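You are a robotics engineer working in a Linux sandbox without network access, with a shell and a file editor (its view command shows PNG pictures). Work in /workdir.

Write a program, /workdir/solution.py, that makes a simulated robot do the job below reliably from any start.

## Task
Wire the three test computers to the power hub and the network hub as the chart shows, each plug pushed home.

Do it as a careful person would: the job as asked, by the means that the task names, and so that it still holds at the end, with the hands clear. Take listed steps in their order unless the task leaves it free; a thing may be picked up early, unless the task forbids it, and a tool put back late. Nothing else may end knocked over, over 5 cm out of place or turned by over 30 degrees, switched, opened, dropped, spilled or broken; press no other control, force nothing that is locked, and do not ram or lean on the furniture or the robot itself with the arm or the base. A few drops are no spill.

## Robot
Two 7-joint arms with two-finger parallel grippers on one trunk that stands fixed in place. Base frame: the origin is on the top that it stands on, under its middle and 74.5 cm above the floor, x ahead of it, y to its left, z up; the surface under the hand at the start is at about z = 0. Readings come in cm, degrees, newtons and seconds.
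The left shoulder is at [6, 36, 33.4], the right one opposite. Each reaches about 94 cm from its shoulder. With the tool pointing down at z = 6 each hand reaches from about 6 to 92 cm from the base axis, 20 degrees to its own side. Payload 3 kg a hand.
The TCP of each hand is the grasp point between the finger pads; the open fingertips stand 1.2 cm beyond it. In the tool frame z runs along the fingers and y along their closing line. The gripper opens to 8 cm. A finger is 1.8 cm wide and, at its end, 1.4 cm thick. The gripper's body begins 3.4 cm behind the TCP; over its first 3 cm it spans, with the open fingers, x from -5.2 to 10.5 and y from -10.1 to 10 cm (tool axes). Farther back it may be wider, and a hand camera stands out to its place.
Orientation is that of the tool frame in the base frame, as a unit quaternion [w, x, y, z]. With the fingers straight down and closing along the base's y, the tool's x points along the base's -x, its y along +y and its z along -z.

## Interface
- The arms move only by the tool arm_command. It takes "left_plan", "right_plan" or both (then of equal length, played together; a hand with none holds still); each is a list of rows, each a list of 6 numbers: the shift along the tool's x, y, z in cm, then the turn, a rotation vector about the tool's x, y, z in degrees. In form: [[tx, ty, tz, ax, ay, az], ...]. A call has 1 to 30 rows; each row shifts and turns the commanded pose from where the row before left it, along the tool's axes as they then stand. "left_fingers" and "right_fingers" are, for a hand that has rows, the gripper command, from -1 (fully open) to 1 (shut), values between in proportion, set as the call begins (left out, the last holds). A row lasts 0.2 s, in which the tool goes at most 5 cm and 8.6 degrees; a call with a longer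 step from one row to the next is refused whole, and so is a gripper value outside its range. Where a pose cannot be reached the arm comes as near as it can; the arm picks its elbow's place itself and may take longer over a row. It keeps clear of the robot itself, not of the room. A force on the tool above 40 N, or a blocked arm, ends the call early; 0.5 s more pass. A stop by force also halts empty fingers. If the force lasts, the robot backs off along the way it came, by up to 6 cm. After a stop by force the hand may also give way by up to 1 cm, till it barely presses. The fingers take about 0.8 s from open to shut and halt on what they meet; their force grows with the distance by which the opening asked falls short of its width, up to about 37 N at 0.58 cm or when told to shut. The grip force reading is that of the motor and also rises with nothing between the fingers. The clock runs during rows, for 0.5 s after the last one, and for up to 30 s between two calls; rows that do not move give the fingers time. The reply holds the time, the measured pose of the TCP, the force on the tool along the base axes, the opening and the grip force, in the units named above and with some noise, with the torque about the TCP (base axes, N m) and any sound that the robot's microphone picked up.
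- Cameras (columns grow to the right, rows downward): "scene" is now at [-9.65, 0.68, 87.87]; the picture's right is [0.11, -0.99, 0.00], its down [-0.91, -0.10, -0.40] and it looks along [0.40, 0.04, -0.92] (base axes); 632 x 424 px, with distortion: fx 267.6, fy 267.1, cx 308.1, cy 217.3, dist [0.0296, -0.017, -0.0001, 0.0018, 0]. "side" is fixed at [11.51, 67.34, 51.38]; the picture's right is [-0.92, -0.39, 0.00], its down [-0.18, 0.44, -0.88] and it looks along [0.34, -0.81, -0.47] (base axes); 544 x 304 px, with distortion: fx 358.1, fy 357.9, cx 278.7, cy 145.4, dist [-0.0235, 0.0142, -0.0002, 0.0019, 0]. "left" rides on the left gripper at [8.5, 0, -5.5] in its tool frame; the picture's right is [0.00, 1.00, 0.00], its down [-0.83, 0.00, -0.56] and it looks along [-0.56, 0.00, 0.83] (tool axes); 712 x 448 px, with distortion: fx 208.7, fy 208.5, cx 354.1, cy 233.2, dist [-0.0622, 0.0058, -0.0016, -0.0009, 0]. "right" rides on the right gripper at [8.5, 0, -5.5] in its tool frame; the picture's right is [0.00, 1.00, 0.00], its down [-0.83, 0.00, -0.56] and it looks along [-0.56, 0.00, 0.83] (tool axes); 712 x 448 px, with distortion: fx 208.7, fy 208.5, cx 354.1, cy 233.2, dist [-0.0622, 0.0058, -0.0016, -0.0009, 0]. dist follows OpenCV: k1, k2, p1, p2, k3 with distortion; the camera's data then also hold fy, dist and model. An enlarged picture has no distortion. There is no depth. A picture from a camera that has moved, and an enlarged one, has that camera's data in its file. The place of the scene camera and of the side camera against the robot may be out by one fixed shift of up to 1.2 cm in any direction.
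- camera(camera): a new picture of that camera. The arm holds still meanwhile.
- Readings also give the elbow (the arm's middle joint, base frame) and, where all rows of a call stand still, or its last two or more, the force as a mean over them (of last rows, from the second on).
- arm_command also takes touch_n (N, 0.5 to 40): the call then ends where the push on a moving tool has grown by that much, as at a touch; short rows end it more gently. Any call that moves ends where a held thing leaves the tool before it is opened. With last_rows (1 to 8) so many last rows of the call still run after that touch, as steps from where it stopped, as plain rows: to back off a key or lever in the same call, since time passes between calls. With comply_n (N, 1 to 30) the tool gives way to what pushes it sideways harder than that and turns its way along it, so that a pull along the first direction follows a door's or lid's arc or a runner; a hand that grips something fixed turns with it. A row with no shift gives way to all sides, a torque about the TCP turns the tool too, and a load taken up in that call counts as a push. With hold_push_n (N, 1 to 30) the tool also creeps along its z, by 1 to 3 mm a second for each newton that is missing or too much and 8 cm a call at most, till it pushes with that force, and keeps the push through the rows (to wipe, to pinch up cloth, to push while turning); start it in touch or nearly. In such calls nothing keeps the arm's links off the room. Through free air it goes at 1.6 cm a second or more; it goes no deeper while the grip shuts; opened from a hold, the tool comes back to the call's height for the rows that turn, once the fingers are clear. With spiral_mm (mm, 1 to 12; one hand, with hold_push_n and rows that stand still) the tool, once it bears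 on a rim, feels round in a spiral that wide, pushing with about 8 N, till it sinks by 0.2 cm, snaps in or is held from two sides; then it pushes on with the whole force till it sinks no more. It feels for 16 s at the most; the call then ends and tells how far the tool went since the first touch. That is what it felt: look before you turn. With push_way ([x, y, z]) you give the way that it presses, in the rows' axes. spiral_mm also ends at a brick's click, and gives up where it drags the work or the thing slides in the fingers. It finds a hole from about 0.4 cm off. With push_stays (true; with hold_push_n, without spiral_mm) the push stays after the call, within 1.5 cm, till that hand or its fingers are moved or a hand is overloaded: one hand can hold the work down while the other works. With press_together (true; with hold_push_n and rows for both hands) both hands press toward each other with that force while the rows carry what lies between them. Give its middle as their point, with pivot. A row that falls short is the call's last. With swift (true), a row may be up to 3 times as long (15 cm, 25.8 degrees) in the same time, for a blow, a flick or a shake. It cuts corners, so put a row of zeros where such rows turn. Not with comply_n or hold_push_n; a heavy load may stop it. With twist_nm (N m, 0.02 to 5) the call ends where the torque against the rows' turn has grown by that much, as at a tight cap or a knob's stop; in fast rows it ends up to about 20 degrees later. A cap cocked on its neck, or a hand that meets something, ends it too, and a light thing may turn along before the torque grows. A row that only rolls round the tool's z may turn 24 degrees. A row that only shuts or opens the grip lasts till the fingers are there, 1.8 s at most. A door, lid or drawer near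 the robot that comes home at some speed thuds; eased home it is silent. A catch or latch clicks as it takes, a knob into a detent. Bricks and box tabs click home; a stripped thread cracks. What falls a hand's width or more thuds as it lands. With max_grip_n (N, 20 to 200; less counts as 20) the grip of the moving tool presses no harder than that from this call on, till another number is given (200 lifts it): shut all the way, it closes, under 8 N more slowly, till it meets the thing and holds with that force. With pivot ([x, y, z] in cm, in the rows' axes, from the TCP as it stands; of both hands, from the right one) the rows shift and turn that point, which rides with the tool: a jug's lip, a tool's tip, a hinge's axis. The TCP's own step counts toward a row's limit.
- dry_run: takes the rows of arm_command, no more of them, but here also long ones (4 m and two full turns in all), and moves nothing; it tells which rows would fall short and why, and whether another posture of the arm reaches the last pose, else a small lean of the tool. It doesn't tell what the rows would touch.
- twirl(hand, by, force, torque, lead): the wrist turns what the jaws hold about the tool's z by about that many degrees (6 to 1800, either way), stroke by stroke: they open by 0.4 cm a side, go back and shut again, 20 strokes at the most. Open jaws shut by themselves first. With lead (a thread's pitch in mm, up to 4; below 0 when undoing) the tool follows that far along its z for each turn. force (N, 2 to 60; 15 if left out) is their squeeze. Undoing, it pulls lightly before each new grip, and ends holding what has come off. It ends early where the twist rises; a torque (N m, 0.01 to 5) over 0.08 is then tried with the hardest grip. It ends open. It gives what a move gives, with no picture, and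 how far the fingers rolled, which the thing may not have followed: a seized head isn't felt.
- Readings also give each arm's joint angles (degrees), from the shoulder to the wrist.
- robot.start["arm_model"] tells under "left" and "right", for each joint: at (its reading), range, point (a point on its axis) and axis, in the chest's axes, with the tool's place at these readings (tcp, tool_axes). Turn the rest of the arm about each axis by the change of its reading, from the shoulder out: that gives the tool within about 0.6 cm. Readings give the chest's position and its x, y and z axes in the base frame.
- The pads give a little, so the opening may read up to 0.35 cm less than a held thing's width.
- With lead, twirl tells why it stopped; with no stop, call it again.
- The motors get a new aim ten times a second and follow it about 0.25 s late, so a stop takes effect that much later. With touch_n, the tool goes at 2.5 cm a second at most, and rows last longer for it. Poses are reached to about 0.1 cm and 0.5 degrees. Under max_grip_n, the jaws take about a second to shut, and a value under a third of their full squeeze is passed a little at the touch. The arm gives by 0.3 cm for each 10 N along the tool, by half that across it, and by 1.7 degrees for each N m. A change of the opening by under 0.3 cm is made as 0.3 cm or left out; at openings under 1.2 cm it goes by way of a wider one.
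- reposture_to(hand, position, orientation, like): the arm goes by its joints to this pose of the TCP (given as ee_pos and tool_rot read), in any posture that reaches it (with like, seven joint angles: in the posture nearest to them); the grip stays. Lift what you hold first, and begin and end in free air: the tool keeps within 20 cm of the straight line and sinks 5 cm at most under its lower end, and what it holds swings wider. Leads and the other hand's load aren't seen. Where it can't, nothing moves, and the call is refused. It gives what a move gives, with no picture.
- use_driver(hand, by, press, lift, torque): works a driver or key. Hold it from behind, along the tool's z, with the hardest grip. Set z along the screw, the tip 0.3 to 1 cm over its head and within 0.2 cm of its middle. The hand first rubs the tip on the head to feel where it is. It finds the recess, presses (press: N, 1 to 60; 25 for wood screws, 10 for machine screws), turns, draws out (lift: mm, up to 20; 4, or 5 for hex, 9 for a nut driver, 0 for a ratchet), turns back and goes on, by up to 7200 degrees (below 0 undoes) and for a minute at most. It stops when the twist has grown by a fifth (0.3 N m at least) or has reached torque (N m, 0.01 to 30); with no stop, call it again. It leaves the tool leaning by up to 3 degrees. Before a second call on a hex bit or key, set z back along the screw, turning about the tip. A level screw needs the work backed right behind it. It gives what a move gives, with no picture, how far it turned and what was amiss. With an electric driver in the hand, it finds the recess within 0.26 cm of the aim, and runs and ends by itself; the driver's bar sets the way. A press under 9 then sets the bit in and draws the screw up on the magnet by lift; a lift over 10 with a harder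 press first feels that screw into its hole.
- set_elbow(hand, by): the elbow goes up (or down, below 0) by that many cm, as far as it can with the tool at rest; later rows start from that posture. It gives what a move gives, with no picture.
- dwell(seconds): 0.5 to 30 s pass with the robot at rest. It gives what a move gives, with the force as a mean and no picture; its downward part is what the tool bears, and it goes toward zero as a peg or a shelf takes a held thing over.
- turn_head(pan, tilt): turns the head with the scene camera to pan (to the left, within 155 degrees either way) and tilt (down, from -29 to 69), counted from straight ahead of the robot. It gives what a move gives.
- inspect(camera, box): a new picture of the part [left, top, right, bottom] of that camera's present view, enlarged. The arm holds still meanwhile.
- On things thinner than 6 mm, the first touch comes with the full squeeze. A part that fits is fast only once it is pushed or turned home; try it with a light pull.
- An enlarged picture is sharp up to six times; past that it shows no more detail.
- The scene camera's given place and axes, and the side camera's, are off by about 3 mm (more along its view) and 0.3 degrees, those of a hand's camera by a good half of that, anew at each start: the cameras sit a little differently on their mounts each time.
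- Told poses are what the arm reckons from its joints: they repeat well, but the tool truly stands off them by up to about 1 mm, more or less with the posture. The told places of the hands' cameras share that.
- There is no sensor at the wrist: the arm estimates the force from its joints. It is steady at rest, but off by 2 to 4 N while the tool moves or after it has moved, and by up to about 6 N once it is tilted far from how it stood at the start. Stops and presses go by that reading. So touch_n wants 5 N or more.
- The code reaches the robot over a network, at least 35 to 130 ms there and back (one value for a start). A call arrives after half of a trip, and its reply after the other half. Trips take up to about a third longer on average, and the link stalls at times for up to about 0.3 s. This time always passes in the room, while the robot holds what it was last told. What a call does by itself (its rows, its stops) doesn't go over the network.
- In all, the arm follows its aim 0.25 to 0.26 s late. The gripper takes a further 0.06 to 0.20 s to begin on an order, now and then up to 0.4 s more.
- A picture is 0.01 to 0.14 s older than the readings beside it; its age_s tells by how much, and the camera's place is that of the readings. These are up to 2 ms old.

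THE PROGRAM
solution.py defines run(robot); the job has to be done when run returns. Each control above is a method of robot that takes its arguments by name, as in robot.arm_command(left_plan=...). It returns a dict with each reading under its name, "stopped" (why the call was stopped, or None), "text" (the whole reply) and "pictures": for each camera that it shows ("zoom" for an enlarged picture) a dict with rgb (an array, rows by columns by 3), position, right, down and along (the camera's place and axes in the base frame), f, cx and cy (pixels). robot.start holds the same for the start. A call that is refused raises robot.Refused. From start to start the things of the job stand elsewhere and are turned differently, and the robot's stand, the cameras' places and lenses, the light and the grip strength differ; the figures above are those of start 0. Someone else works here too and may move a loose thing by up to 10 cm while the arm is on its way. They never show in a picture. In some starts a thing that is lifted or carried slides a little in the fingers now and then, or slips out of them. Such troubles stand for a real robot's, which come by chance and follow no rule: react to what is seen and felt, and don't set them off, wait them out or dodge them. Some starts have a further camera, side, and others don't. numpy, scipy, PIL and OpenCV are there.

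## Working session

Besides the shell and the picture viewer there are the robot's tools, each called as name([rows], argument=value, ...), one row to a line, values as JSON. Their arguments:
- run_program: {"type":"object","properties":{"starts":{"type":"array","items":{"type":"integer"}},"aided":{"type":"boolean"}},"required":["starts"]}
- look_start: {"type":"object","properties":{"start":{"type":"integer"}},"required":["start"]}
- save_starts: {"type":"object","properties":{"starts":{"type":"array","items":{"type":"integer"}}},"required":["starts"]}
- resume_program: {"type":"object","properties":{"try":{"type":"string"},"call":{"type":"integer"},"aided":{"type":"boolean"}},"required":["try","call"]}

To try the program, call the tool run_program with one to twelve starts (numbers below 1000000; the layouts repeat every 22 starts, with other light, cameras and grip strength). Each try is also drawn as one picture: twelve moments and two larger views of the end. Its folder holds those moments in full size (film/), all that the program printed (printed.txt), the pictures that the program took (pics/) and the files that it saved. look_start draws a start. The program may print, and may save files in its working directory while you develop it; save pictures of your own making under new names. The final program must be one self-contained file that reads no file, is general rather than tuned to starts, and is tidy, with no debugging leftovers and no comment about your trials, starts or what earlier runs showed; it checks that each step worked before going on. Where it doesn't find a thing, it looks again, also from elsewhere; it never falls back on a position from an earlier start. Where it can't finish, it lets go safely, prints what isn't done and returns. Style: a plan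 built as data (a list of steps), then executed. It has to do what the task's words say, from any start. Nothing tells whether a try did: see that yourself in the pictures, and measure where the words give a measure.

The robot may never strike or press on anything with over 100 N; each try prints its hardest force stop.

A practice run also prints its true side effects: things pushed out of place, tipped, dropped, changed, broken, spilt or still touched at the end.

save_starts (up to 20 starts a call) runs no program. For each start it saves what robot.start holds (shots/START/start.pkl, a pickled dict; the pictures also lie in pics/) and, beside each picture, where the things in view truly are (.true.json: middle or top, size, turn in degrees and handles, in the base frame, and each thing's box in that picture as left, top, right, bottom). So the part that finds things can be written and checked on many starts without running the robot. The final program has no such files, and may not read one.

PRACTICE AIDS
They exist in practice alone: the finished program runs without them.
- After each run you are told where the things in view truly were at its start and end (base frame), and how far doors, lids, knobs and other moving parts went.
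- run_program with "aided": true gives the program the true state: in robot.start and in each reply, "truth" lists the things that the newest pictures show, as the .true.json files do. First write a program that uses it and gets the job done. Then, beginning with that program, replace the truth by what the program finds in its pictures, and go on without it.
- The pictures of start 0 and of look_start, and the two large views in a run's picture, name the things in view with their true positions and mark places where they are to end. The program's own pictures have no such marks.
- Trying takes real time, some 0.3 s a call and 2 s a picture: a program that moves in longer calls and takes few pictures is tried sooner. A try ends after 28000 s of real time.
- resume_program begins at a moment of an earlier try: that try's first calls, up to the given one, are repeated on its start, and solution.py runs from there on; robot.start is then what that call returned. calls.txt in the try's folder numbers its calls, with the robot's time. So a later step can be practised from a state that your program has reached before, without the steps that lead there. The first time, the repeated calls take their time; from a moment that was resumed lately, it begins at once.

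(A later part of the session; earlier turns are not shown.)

run_program(starts=[77,78,79,80,81,82,83,84,85,86,87], aided=true)

```text
start 77: the program ran to its end; ended at 8 s after 7 calls; force stops 0; side effects: none; picture: runs/023_start77/film.png
truly, at the start (base frame, cm): power lead middle [25.8, 13.3, 0.3]; flat power plug middle [33.0, 20.4, 0.5], turned -58.0 degrees; round power plug middle [35.4, 16.5, 0.6], turned -58.0 degrees; power lead middle [17.2, 6.7, 0.3]; flat power plug middle [27.3, 6.7, 0.5], turned -103.0 degrees; round power plug middle [26.3, 2.2, 0.6], turned -103.0 degrees; power lead middle [22.7, -0.6, 0.3]; flat power plug middle [32.8, -0.6, 0.5], turned -103.0 degrees; round power plug middle [31.8, -5.1, 0.6], turned -103.0 degrees; red patch lead middle [20.5, -14.5, 0.6]; red patch plug middle [29.5, -19.9, 0.6], turned -131.0 degrees; red patch plug middle [26.3, -23.0, 0.6], turned -136.0 degrees; yellow patch lead middle [25.0, -38.0, 0.3]; yellow patch plug middle [32.7, -31.2, 0.6], turned -62.0 degrees; yellow patch plug middle [34.9, -35.3, 0.6], turned -62.0 degrees; blue patch lead middle [19.3, -12.2, 0.3]
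truly, at the end (base frame, cm): power lead middle [25.8, 13.3, 0.3]; flat power plug middle [33.0, 20.4, 0.5], turned -58.0 degrees; round power plug middle [35.4, 16.5, 0.6], turned -58.0 degrees; power lead middle [17.2, 6.7, 0.3]; flat power plug middle [27.3, 6.7, 0.5], turned -103.0 degrees; round power plug middle [26.3, 2.2, 0.6], turned -103.0 degrees; power lead middle [22.7, -0.6, 0.3]; flat power plug middle [32.8, -0.6, 0.5], turned -103.0 degrees; round power plug middle [31.8, -5.1, 0.6], turned -103.0 degrees; red patch lead middle [20.5, -14.5, 0.6]; red patch plug middle [29.5, -19.9, 0.6], turned -131.0 degrees; red patch plug middle [26.3, -23.0, 0.6], turned -136.0 degrees; yellow patch lead middle [25.0, -38.0, 0.3]; yellow patch plug middle [32.7, -31.2, 0.6], turned -62.0 degrees; yellow patch plug middle [34.9, -35.3, 0.6], turned -62.0 degrees; blue patch lead middle [19.3, -12.2, 0.3]

start 78: the program ran to its end; ended at 9 s after 7 calls; force stops 0; side effects: none; picture: runs/023_start78/film.png
truly, at the start (base frame, cm): power lead middle [29.2, -11.4, 0.4]; flat power plug middle [36.6, -5.1, 0.5], turned -67.0 degrees; round power plug middle [39.5, -9.3, 0.6], turned -68.0 degrees; power lead middle [25.0, -14.4, 0.3]; flat power plug middle [34.7, -16.9, 0.5], turned -118.0 degrees; round power plug middle [32.7, -21.0, 0.6], turned -117.0 degrees; power lead middle [30.6, -26.2, 0.3]; flat power plug middle [40.5, -24.6, 0.5], turned -94.0 degrees; round power plug middle [40.2, -29.2, 0.6], turned -94.0 degrees; red patch lead middle [30.8, -47.3, 0.3]; red patch plug middle [41.1, -46.0, 0.6], turned -96.0 degrees; red patch plug middle [40.6, -50.5, 0.6], turned -96.0 degrees; yellow patch lead middle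 [17.1, -49.5, 0.3]; yellow patch plug middle [26.9, -46.4, 0.6], turned -86.0 degrees; yellow patch plug middle [27.3, -51.0, 0.6], turned -86.0 degrees; blue patch lead middle [23.3, -34.0, 0.3]
truly, at the end (base frame, cm): power lead middle [29.2, -11.4, 0.4]; flat power plug middle [36.6, -5.1, 0.5], turned -67.0 degrees; round power plug middle [39.5, -9.3, 0.6], turned -68.0 degrees; power lead middle [25.0, -14.4, 0.3]; flat power plug middle [34.7, -16.9, 0.5], turned -118.0 degrees; round power plug middle [32.7, -21.0, 0.6], turned -117.0 degrees; power lead middle [30.6, -26.2, 0.3]; flat power plug middle [40.5, -24.6, 0.5], turned -94.0 degrees; round power plug middle [40.2, -29.2, 0.6], turned -94.0 degrees; red patch lead middle [30.8, -47.3, 0.3]; red patch plug middle [41.1, -46.0, 0.6], turned -96.0 degrees; red patch plug middle [40.6, -50.5, 0.6], turned -96.0 degrees; yellow patch lead middle [17.1, -49.5, 0.3]; yellow patch plug middle [26.9, -46.4, 0.6], turned -86.0 degrees; yellow patch plug middle [27.3, -51.0, 0.6], turned -86.0 degrees; blue patch lead middle [23.3, -34.0, 0.3]

start 79: the program ran to its end; ended at 7 s after 7 calls; force stops 0; side effects: none; picture: runs/023_start79/film.png
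truly, at the start (base frame, cm): power lead middle [25.9, 8.6, 0.3]; flat power plug middle [33.6, 15.2, 0.5], turned -63.0 degrees; round power plug middle [35.8, 11.1, 0.6], turned -63.0 degrees; power lead middle [28.0, -1.2, 0.3]; flat power plug middle [36.4, 4.4, 0.5], turned -70.0 degrees; round power plug middle [38.0, 0.1, 0.6], turned -70.0 degrees; power lead middle [28.2, -8.6, 0.3]; flat power plug middle [37.6, -5.0, 0.5], turned -82.0 degrees; round power plug middle [38.2, -9.5, 0.6], turned -82.0 degrees; red patch lead middle [30.4, -27.2, 0.3]; red patch plug middle [39.8, -23.0, 0.6], turned -79.0 degrees; red patch plug middle [40.7, -27.5, 0.6], turned -79.0 degrees; yellow patch lead middle [23.4, -37.4, 0.3]; yellow patch plug middle [33.4, -35.0, 0.6], turned -89.0 degrees; yellow patch plug middle [33.5, -39.6, 0.6], turned -89.0 degrees; blue patch lead middle [28.6, -19.2, 0.3]
truly, at the end (base frame, cm): power lead middle [25.9, 8.6, 0.3]; flat power plug middle [33.6, 15.2, 0.5], turned -63.0 degrees; round power plug middle [35.8, 11.1, 0.6], turned -63.0 degrees; power lead middle [28.0, -1.2, 0.3]; flat power plug middle [36.4, 4.4, 0.5], turned -70.0 degrees; round power plug middle [38.0, 0.1, 0.6], turned -70.0 degrees; power lead middle [28.2, -8.6, 0.3]; flat power plug middle [37.6, -5.0, 0.5], turned -82.0 degrees; round power plug middle [38.2, -9.5, 0.6], turned -82.0 degrees; red patch lead middle [30.4, -27.2, 0.3]; red patch plug middle [39.8, -23.0, 0.6], turned -79.0 degrees; red patch plug middle [40.7, -27.5, 0.6], turned -79.0 degrees; yellow patch lead middle [23.4, -37.4, 0.3]; yellow patch plug middle [33.4, -35.0, 0.6], turned -89.0 degrees; yellow patch plug middle [33.5, -39.6, 0.6], turned -89.0 degrees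; blue patch lead middle [28.6, -19.2, 0.3]

start 80: the program ran to its end; ended at 9 s after 7 calls; force stops 0; side effects: none; picture: runs/023_start80/film.png
truly, at the start (base frame, cm): power lead middle [28.9, 24.8, 0.3]; flat power plug middle [38.4, 21.5, 0.5], turned -122.0 degrees; round power plug middle [36.0, 17.6, 0.6], turned -122.0 degrees; power lead middle [24.1, 10.5, 0.3]; flat power plug middle [34.2, 10.9, 0.5], turned -101.0 degrees; round power plug middle [33.4, 6.4, 0.6], turned -101.0 degrees; power lead middle [18.6, -3.5, 0.4]; flat power plug middle [28.5, -1.2, 0.5], turned -90.0 degrees; round power plug middle [28.3, -6.0, 0.6], turned -90.0 degrees; red patch lead middle [18.6, -18.5, 0.3]; red patch plug middle [28.8, -20.3, 0.6], turned -113.0 degrees; red patch plug middle [27.0, -24.6, 0.6], turned -113.0 degrees; yellow patch lead middle [29.3, -30.7, 0.3]; yellow patch plug middle [39.2, -33.6, 0.6], turned -119.0 degrees; yellow patch plug middle [36.9, -37.6, 0.6], turned -119.0 degrees; blue patch lead middle [20.6, -8.2, 0.3]
truly, at the end (base frame, cm): power lead middle [28.9, 24.8, 0.3]; flat power plug middle [38.4, 21.5, 0.5], turned -122.0 degrees; round power plug middle [36.0, 17.6, 0.6], turned -122.0 degrees; power lead middle [24.1, 10.5, 0.3]; flat power plug middle [34.2, 10.9, 0.5], turned -101.0 degrees; round power plug middle [33.4, 6.4, 0.6], turned -101.0 degrees; power lead middle [18.6, -3.5, 0.4]; flat power plug middle [28.5, -1.2, 0.5], turned -90.0 degrees; round power plug middle [28.3, -6.0, 0.6], turned -90.0 degrees; red patch lead middle [18.6, -18.5, 0.3]; red patch plug middle [28.8, -20.3, 0.6], turned -113.0 degrees; red patch plug middle [27.0, -24.6, 0.6], turned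 -113.0 degrees; yellow patch lead middle [29.3, -30.7, 0.3]; yellow patch plug middle [39.2, -33.6, 0.6], turned -119.0 degrees; yellow patch plug middle [36.9, -37.6, 0.6], turned -119.0 degrees; blue patch lead middle [20.6, -8.2, 0.3]

start 81: the program ran to its end; ended at 7 s after 7 calls; force stops 0; side effects: none; picture: runs/023_start81/film.png
truly, at the start (base frame, cm): power lead middle [31.1, 15.7, 0.3]; flat power plug middle [37.7, 23.4, 0.5], turned -54.0 degrees; round power plug middle [40.4, 19.7, 0.6], turned -54.0 degrees; power lead middle [14.5, 2.5, 0.4]; flat power plug middle [24.7, 2.6, 0.5], turned -102.0 degrees; round power plug middle [23.5, -1.9, 0.6], turned -103.0 degrees; power lead middle [23.3, -1.9, 0.3]; flat power plug middle [33.1, 0.7, 0.5], turned -88.0 degrees; round power plug middle [33.2, -3.9, 0.6], turned -88.0 degrees; red patch lead middle [20.8, -18.0, 0.3]; red patch plug middle [31.1, -17.4, 0.6], turned -100.0 degrees; red patch plug middle [30.3, -22.0, 0.6], turned -100.0 degrees; yellow patch lead middle [27.9, -39.3, 0.3]; yellow patch plug middle [36.6, -33.7, 0.6], turned -70.0 degrees; yellow patch plug middle [38.1, -38.1, 0.6], turned -70.0 degrees; blue patch lead middle [22.1, -9.7, 0.3]
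truly, at the end (base frame, cm): power lead middle [31.1, 15.7, 0.3]; flat power plug middle [37.7, 23.4, 0.5], turned -54.0 degrees; round power plug middle [40.4, 19.7, 0.6], turned -54.0 degrees; power lead middle [14.5, 2.5, 0.4]; flat power plug middle [24.7, 2.6, 0.5], turned -102.0 degrees; round power plug middle [23.5, -1.9, 0.6], turned -103.0 degrees; power lead middle [23.3, -1.9, 0.3]; flat power plug middle [33.1, 0.7, 0.5], turned -88.0 degrees; round power plug middle [33.2, -3.9, 0.6], turned -88.0 degrees; red patch lead middle [20.8, -18.0, 0.3]; red patch plug middle [31.1, -17.4, 0.6], turned -100.0 degrees; red patch plug middle [30.3, -22.0, 0.6], turned -100.0 degrees; yellow patch lead middle [27.9, -39.3, 0.3]; yellow patch plug middle [36.6, -33.7, 0.6], turned -70.0 degrees; yellow patch plug middle [38.1, -38.1, 0.6], turned -70.0 degrees; blue patch lead middle [22.1, -9.7, 0.3]

start 82: the program ran to its end; ended at 7 s after 7 calls; force stops 0; side effects: none; picture: runs/023_start82/film.png
truly, at the start (base frame, cm): power lead middle [38.7, 2.7, 0.3]; flat power plug middle [45.0, 10.5, 0.5], turned -52.0 degrees; round power plug middle [47.9, 6.9, 0.6], turned -52.0 degrees; power lead middle [28.5, -8.4, 0.4]; flat power plug middle [38.3, -4.0, 0.5], turned -78.0 degrees; round power plug middle [37.9, -8.8, 0.6], turned -74.0 degrees; power lead middle [25.5, -14.1, 0.4]; flat power plug middle [34.8, -13.5, 0.5], turned -104.0 degrees; round power plug middle [35.4, -18.0, 0.6], turned -100.0 degrees; red patch lead middle [26.8, -37.8, 0.3]; red patch plug middle [36.3, -34.7, 0.6], turned -77.0 degrees; red patch plug middle [37.3, -39.2, 0.6], turned -77.0 degrees; yellow patch lead middle [18.5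, -48.1, 0.3]; yellow patch plug middle [26.4, -41.5, 0.6], turned -63.0 degrees; yellow patch plug middle [28.5, -45.6, 0.6], turned -63.0 degrees; blue patch lead middle [30.1, -23.3, 0.3]
truly, at the end (base frame, cm): power lead middle [38.7, 2.7, 0.3]; flat power plug middle [45.0, 10.5, 0.5], turned -52.0 degrees; round power plug middle [47.9, 6.9, 0.6], turned -52.0 degrees; power lead middle [28.5, -8.4, 0.4]; flat power plug middle [38.3, -4.0, 0.5], turned -78.0 degrees; round power plug middle [37.9, -8.8, 0.6], turned -74.0 degrees; power lead middle [25.5, -14.1, 0.4]; flat power plug middle [34.8, -13.5, 0.5], turned -104.0 degrees; round power plug middle [35.4, -18.0, 0.6], turned -100.0 degrees; red patch lead middle [26.8, -37.8, 0.3]; red patch plug middle [36.3, -34.7, 0.6], turned -77.0 degrees; red patch plug middle [37.3, -39.2, 0.6], turned -77.0 degrees; yellow patch lead middle [18.5, -48.1, 0.3]; yellow patch plug middle [26.4, -41.5, 0.6], turned -63.0 degrees; yellow patch plug middle [28.5, -45.6, 0.6], turned -63.0 degrees; blue patch lead middle [30.1, -23.3, 0.3]

start 83: the program ran to its end; ended at 9 s after 7 calls; force stops 0; side effects: none; picture: runs/023_start83/film.png
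truly, at the start (base frame, cm): power lead middle [19.2, 20.7, 0.3]; flat power plug middle [29.3, 20.7, 0.5], turned -103.0 degrees; round power plug middle [28.3, 16.2, 0.6], turned -103.0 degrees; power lead middle [18.4, 9.8, 0.3]; flat power plug middle [28.3, 11.3, 0.5], turned -94.0 degrees; round power plug middle [28.0, 6.7, 0.6], turned -94.0 degrees; power lead middle [20.8, 0.3, 0.3]; flat power plug middle [30.9, 0.5, 0.5], turned -102.0 degrees; round power plug middle [30.0, -4.0, 0.6], turned -102.0 degrees; red patch lead middle [19.2, -17.7, 0.3]; red patch plug middle [29.5, -18.7, 0.6], turned -108.0 degrees; red patch plug middle [28.1, -23.0, 0.6], turned -108.0 degrees; yellow patch lead middle [27.0, -36.4, 0.3]; yellow patch plug middle [37.1, -34.8, 0.6], turned -94.0 degrees; yellow patch plug middle [36.8, -39.4, 0.6], turned -94.0 degrees; blue patch lead middle [24.9, -10.9, 0.3]
truly, at the end (base frame, cm): power lead middle [19.2, 20.7, 0.3]; flat power plug middle [29.3, 20.7, 0.5], turned -103.0 degrees; round power plug middle [28.3, 16.2, 0.6], turned -103.0 degrees; power lead middle [18.4, 9.8, 0.3]; flat power plug middle [28.3, 11.3, 0.5], turned -94.0 degrees; round power plug middle [28.0, 6.7, 0.6], turned -94.0 degrees; power lead middle [20.8, 0.3, 0.3]; flat power plug middle [30.9, 0.5, 0.5], turned -102.0 degrees; round power plug middle [30.0, -4.0, 0.6], turned -102.0 degrees; red patch lead middle [19.2, -17.7, 0.3]; red patch plug middle [29.5, -18.7, 0.6], turned -108.0 degrees; red patch plug middle [28.1, -23.0, 0.6], turned -108.0 degrees; yellow patch lead middle [27.0, -36.4, 0.3]; yellow patch plug middle [37.1, -34.8, 0.6], turned -94.0 degrees; yellow patch plug middle [36.8, -39.4, 0.6], turned -94.0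 degrees; blue patch lead middle [24.9, -10.9, 0.3]

start 84: the program ran to its end; ended at 7 s after 7 calls; force stops 0; side effects: none; picture: runs/023_start84/film.png
truly, at the start (base frame, cm): power lead middle [21.7, 6.6, 0.3]; flat power plug middle [31.7, 8.3, 0.5], turned -93.0 degrees; round power plug middle [31.4, 3.7, 0.6], turned -93.0 degrees; power lead middle [17.9, -2.8, 0.3]; flat power plug middle [28.0, -3.2, 0.5], turned -106.0 degrees; round power plug middle [26.8, -7.7, 0.6], turned -106.0 degrees; power lead middle [26.4, -14.1, 0.3]; flat power plug middle [34.5, -7.5, 0.5], turned -61.0 degrees; round power plug middle [35.9, -12.0, 0.6], turned -60.0 degrees; red patch lead middle [14.6, -21.8, 0.4]; red patch plug middle [24.9, -21.9, 0.7], turned -104.0 degrees; red patch plug middle [23.9, -26.5, 0.6], turned -103.0 degrees; yellow patch lead middle [30.3, -50.0, 0.3]; yellow patch plug middle [37.0, -42.3, 0.6], turned -54.0 degrees; yellow patch plug middle [39.8, -46.0, 0.6], turned -54.0 degrees; blue patch lead middle [25.3, -21.2, 0.4]
truly, at the end (base frame, cm): power lead middle [21.7, 6.6, 0.3]; flat power plug middle [31.7, 8.3, 0.5], turned -93.0 degrees; round power plug middle [31.4, 3.7, 0.6], turned -93.0 degrees; power lead middle [17.9, -2.8, 0.3]; flat power plug middle [28.0, -3.2, 0.5], turned -106.0 degrees; round power plug middle [26.8, -7.7, 0.6], turned -106.0 degrees; power lead middle [26.4, -14.1, 0.3]; flat power plug middle [34.5, -7.5, 0.5], turned -61.0 degrees; round power plug middle [35.9, -12.0, 0.6], turned -60.0 degrees; red patch lead middle [14.6, -21.8, 0.4]; red patch plug middle [24.9, -21.9, 0.7], turned -104.0 degrees; red patch plug middle [23.9, -26.5, 0.6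], turned -103.0 degrees; yellow patch lead middle [30.3, -50.0, 0.3]; yellow patch plug middle [37.0, -42.3, 0.6], turned -54.0 degrees; yellow patch plug middle [39.8, -46.0, 0.6], turned -54.0 degrees; blue patch lead middle [25.3, -21.2, 0.4]

start 85: the program ran to its end; ended at 7 s after 7 calls; force stops 0; side effects: none; picture: runs/023_start85/film.png
truly, at the start (base frame, cm): power lead middle [27.9, 17.4, 0.3]; flat power plug middle [38.0, 16.2, 0.5], turned -110.0 degrees; round power plug middle [36.4, 11.9, 0.6], turned -110.0 degrees; power lead middle [29.4, 4.9, 0.3]; flat power plug middle [39.4, 3.3, 0.5], turned -112.0 degrees; round power plug middle [37.7, -0.9, 0.6], turned -112.0 degrees; power lead middle [25.6, -5.2, 0.3]; flat power plug middle [35.6, -6.3, 0.5], turned -109.0 degrees; round power plug middle [34.1, -10.6, 0.6], turned -109.0 degrees; red patch lead middle [23.4, -30.3, 0.3]; red patch plug middle [32.5, -25.4, 0.6], turned -75.0 degrees; red patch plug middle [33.7, -29.8, 0.6], turned -75.0 degrees; yellow patch lead middle [29.0, -37.1, 0.3]; yellow patch plug middle [39.3, -36.7, 0.6], turned -101.0 degrees; yellow patch plug middle [38.4, -41.2, 0.6], turned -101.0 degrees; blue patch lead middle [27.1, -18.9, 0.3]
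truly, at the end (base frame, cm): power lead middle [27.9, 17.4, 0.3]; flat power plug middle [38.0, 16.2, 0.5], turned -110.0 degrees; round power plug middle [36.4, 11.9, 0.6], turned -110.0 degrees; power lead middle [29.4, 4.9, 0.3]; flat power plug middle [39.4, 3.3, 0.5], turned -112.0 degrees; round power plug middle [37.7, -0.9, 0.6], turned -112.0 degrees; power lead middle [25.6, -5.2, 0.3]; flat power plug middle [35.6, -6.3, 0.5], turned -109.0 degrees; round power plug middle [34.1, -10.6, 0.6], turned -109.0 degrees; red patch lead middle [23.4, -30.3, 0.3]; red patch plug middle [32.5, -25.4, 0.6], turned -75.0 degrees; red patch plug middle [33.7, -29.8, 0.6], turned -75.0 degrees; yellow patch lead middle [29.0, -37.1, 0.3]; yellow patch plug middle [39.3, -36.7, 0.6], turned -101.0 degrees; yellow patch plug middle [38.4, -41.2, 0.6], turned -101.0 degrees; blue patch lead middle [27.1, -18.9, 0.3]

start 86: the program ran to its end; ended at 9 s after 7 calls; force stops 0; side effects: none; picture: runs/023_start86/film.png
truly, at the start (base frame, cm): power lead middle [23.0, 11.1, 0.3]; flat power plug middle [29.5, 18.8, 0.5], turned -54.0 degrees; round power plug middle [32.3, 15.1, 0.6], turned -54.0 degrees; power lead middle [21.3, 3.7, 0.3]; flat power plug middle [30.1, 8.7, 0.5], turned -73.0 degrees; round power plug middle [31.4, 4.3, 0.6], turned -73.0 degrees; power lead middle [19.3, -4.7, 0.3]; flat power plug middle [28.9, -1.5, 0.5], turned -85.0 degrees; round power plug middle [29.4, -6.1, 0.6], turned -85.0 degrees; red patch lead middle [21.9, -17.6, 0.4]; red patch plug middle [31.2, -19.8, 0.6], turned -122.0 degrees; red patch plug middle [31.1, -23.4, 0.6], turned -111.0 degrees; yellow patch lead middle [24.4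, -36.8, 0.3]; yellow patch plug middle [34.2, -33.7, 0.6], turned -85.0 degrees; yellow patch plug middle [34.6, -38.2, 0.6], turned -85.0 degrees; blue patch lead middle [23.7, -12.5, 0.4]
truly, at the end (base frame, cm): power lead middle [23.0, 11.1, 0.3]; flat power plug middle [29.5, 18.8, 0.5], turned -54.0 degrees; round power plug middle [32.3, 15.1, 0.6], turned -54.0 degrees; power lead middle [21.3, 3.7, 0.3]; flat power plug middle [30.1, 8.7, 0.5], turned -73.0 degrees; round power plug middle [31.4, 4.3, 0.6], turned -73.0 degrees; power lead middle [19.3, -4.7, 0.3]; flat power plug middle [28.9, -1.5, 0.5], turned -85.0 degrees; round power plug middle [29.4, -6.1, 0.6], turned -85.0 degrees; red patch lead middle [21.9, -17.6, 0.4]; red patch plug middle [31.2, -19.8, 0.6], turned -122.0 degrees; red patch plug middle [31.1, -23.4, 0.6], turned -111.0 degrees; yellow patch lead middle [24.4, -36.8, 0.3]; yellow patch plug middle [34.2, -33.7, 0.6], turned -85.0 degrees; yellow patch plug middle [34.6, -38.2, 0.6], turned -85.0 degrees; blue patch lead middle [23.7, -12.5, 0.4]

start 87: the program ran to its end; ended at 7 s after 7 calls; force stops 0; side effects: none; picture: runs/023_start87/film.png
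truly, at the start (base frame, cm): power lead middle [22.9, 19.9, 0.3]; flat power plug middle [32.8, 18.2, 0.5], turned -113.0 degrees; round power plug middle [31.1, 13.9, 0.6], turned -113.0 degrees; power lead middle [21.5, 9.9, 0.3]; flat power plug middle [31.5, 8.5, 0.5], turned -111.0 degrees; round power plug middle [29.9, 4.2, 0.6], turned -111.0 degrees; power lead middle [18.6, -1.6, 0.3]; flat power plug middle [28.6, -0.5, 0.5], turned -97.0 degrees; round power plug middle [28.1, -5.1, 0.6], turned -97.0 degrees; red patch lead middle [24.7, -20.7, 0.4]; red patch plug middle [34.5, -20.7, 0.6], turned -105.0 degrees; red patch plug middle [34.9, -23.0, 0.6], turned -91.0 degrees; yellow patch lead middle [24.0, -37.2, 0.3]; yellow patch plug middle [33.7, -33.6, 0.6], turned -82.0 degrees; yellow patch plug middle [34.3, -38.1, 0.6], turned -82.0 degrees; blue patch lead middle [25.4, -15.5, 0.4]
truly, at the end (base frame, cm): power lead middle [22.9, 19.9, 0.3]; flat power plug middle [32.8, 18.2, 0.5], turned -113.0 degrees; round power plug middle [31.1, 13.9, 0.6], turned -113.0 degrees; power lead middle [21.5, 9.9, 0.3]; flat power plug middle [31.5, 8.5, 0.5], turned -111.0 degrees; round power plug middle [29.9, 4.2, 0.6], turned -111.0 degrees; power lead middle [18.6, -1.6, 0.3]; flat power plug middle [28.6, -0.5, 0.5], turned -97.0 degrees; round power plug middle [28.1, -5.1, 0.6], turned -97.0 degrees; red patch lead middle [24.7, -20.7, 0.4]; red patch plug middle [34.5, -20.7, 0.6], turned -105.0 degrees; red patch plug middle [34.9, -23.0, 0.6], turned -91.0 degrees; yellow patch lead middle [24.0, -37.2, 0.3]; yellow patch plug middle [33.7, -33.6, 0.6], turned -82.0 degrees; yellow patch plug middle [34.3, -38.1, 0.6], turned -82.0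 degrees; blue patch lead middle [25.4, -15.5, 0.4]
```

```bash
cd /workdir; ls; ls dev dev/parts runs | head -150; wc -l dev/parts/*.py
```

```text
__pycache__
dev
log.txt
pics
runs
shots
solution.py
start0
tmp
dev:
b.py
base.py
build.sh
e.py
ed.py
exp1.py
exp2.py
exp3.py
exp4.py
exp5.py
exp6.py
exp7.py
exp8.py
exphead.py
f.py
g.py
h.py
h2.py
h3.py
harness.py
k2.py
kin.py
lay.py
lay2.py
log.txt
m.py
parts
q.py
s.py
t.py
u.py
v1.py
z.py

dev/parts:
10_geom.py
20_fingers.py
30_rig.py
35_chart.py
40_leads.py
45_arm.py
50_grasp.py
55_grip.py
70_hand.py
80_job.py

runs:
003_start0
004_start0
005_start0
006_start0
007_start0
007_start12
007_start5
008_start13
008_start2
009_start0
010_start0
011_start1
011_start12
011_start3
011_start5
011_start9
012_start0
012_start2
013_start0
013_start2
013_start4
013_start6
014_start0
015_start6
016_start2
016_start6
017_start2
018_start28
019_start50
020_start22
021_start23
022_start66
022_start67
022_start68
022_start69
022_start70
022_start71
022_start72
022_start73
022_start74
022_start75
022_start76
023_start77
023_start78
023_start79
023_start80
023_start81
023_start82
023_start83
023_start84
023_start85
023_start86
023_start87
  196 dev/parts/10_geom.py
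   25 dev/parts/20_fingers.py
   76 dev/parts/30_rig.py
  104 dev/parts/35_chart.py
  272 dev/parts/40_leads.py
   67 dev/parts/45_arm.py
  308 dev/parts/50_grasp.py
   83 dev/parts/55_grip.py
  122 dev/parts/70_hand.py
  596 dev/parts/80_job.py
 1849 total
```

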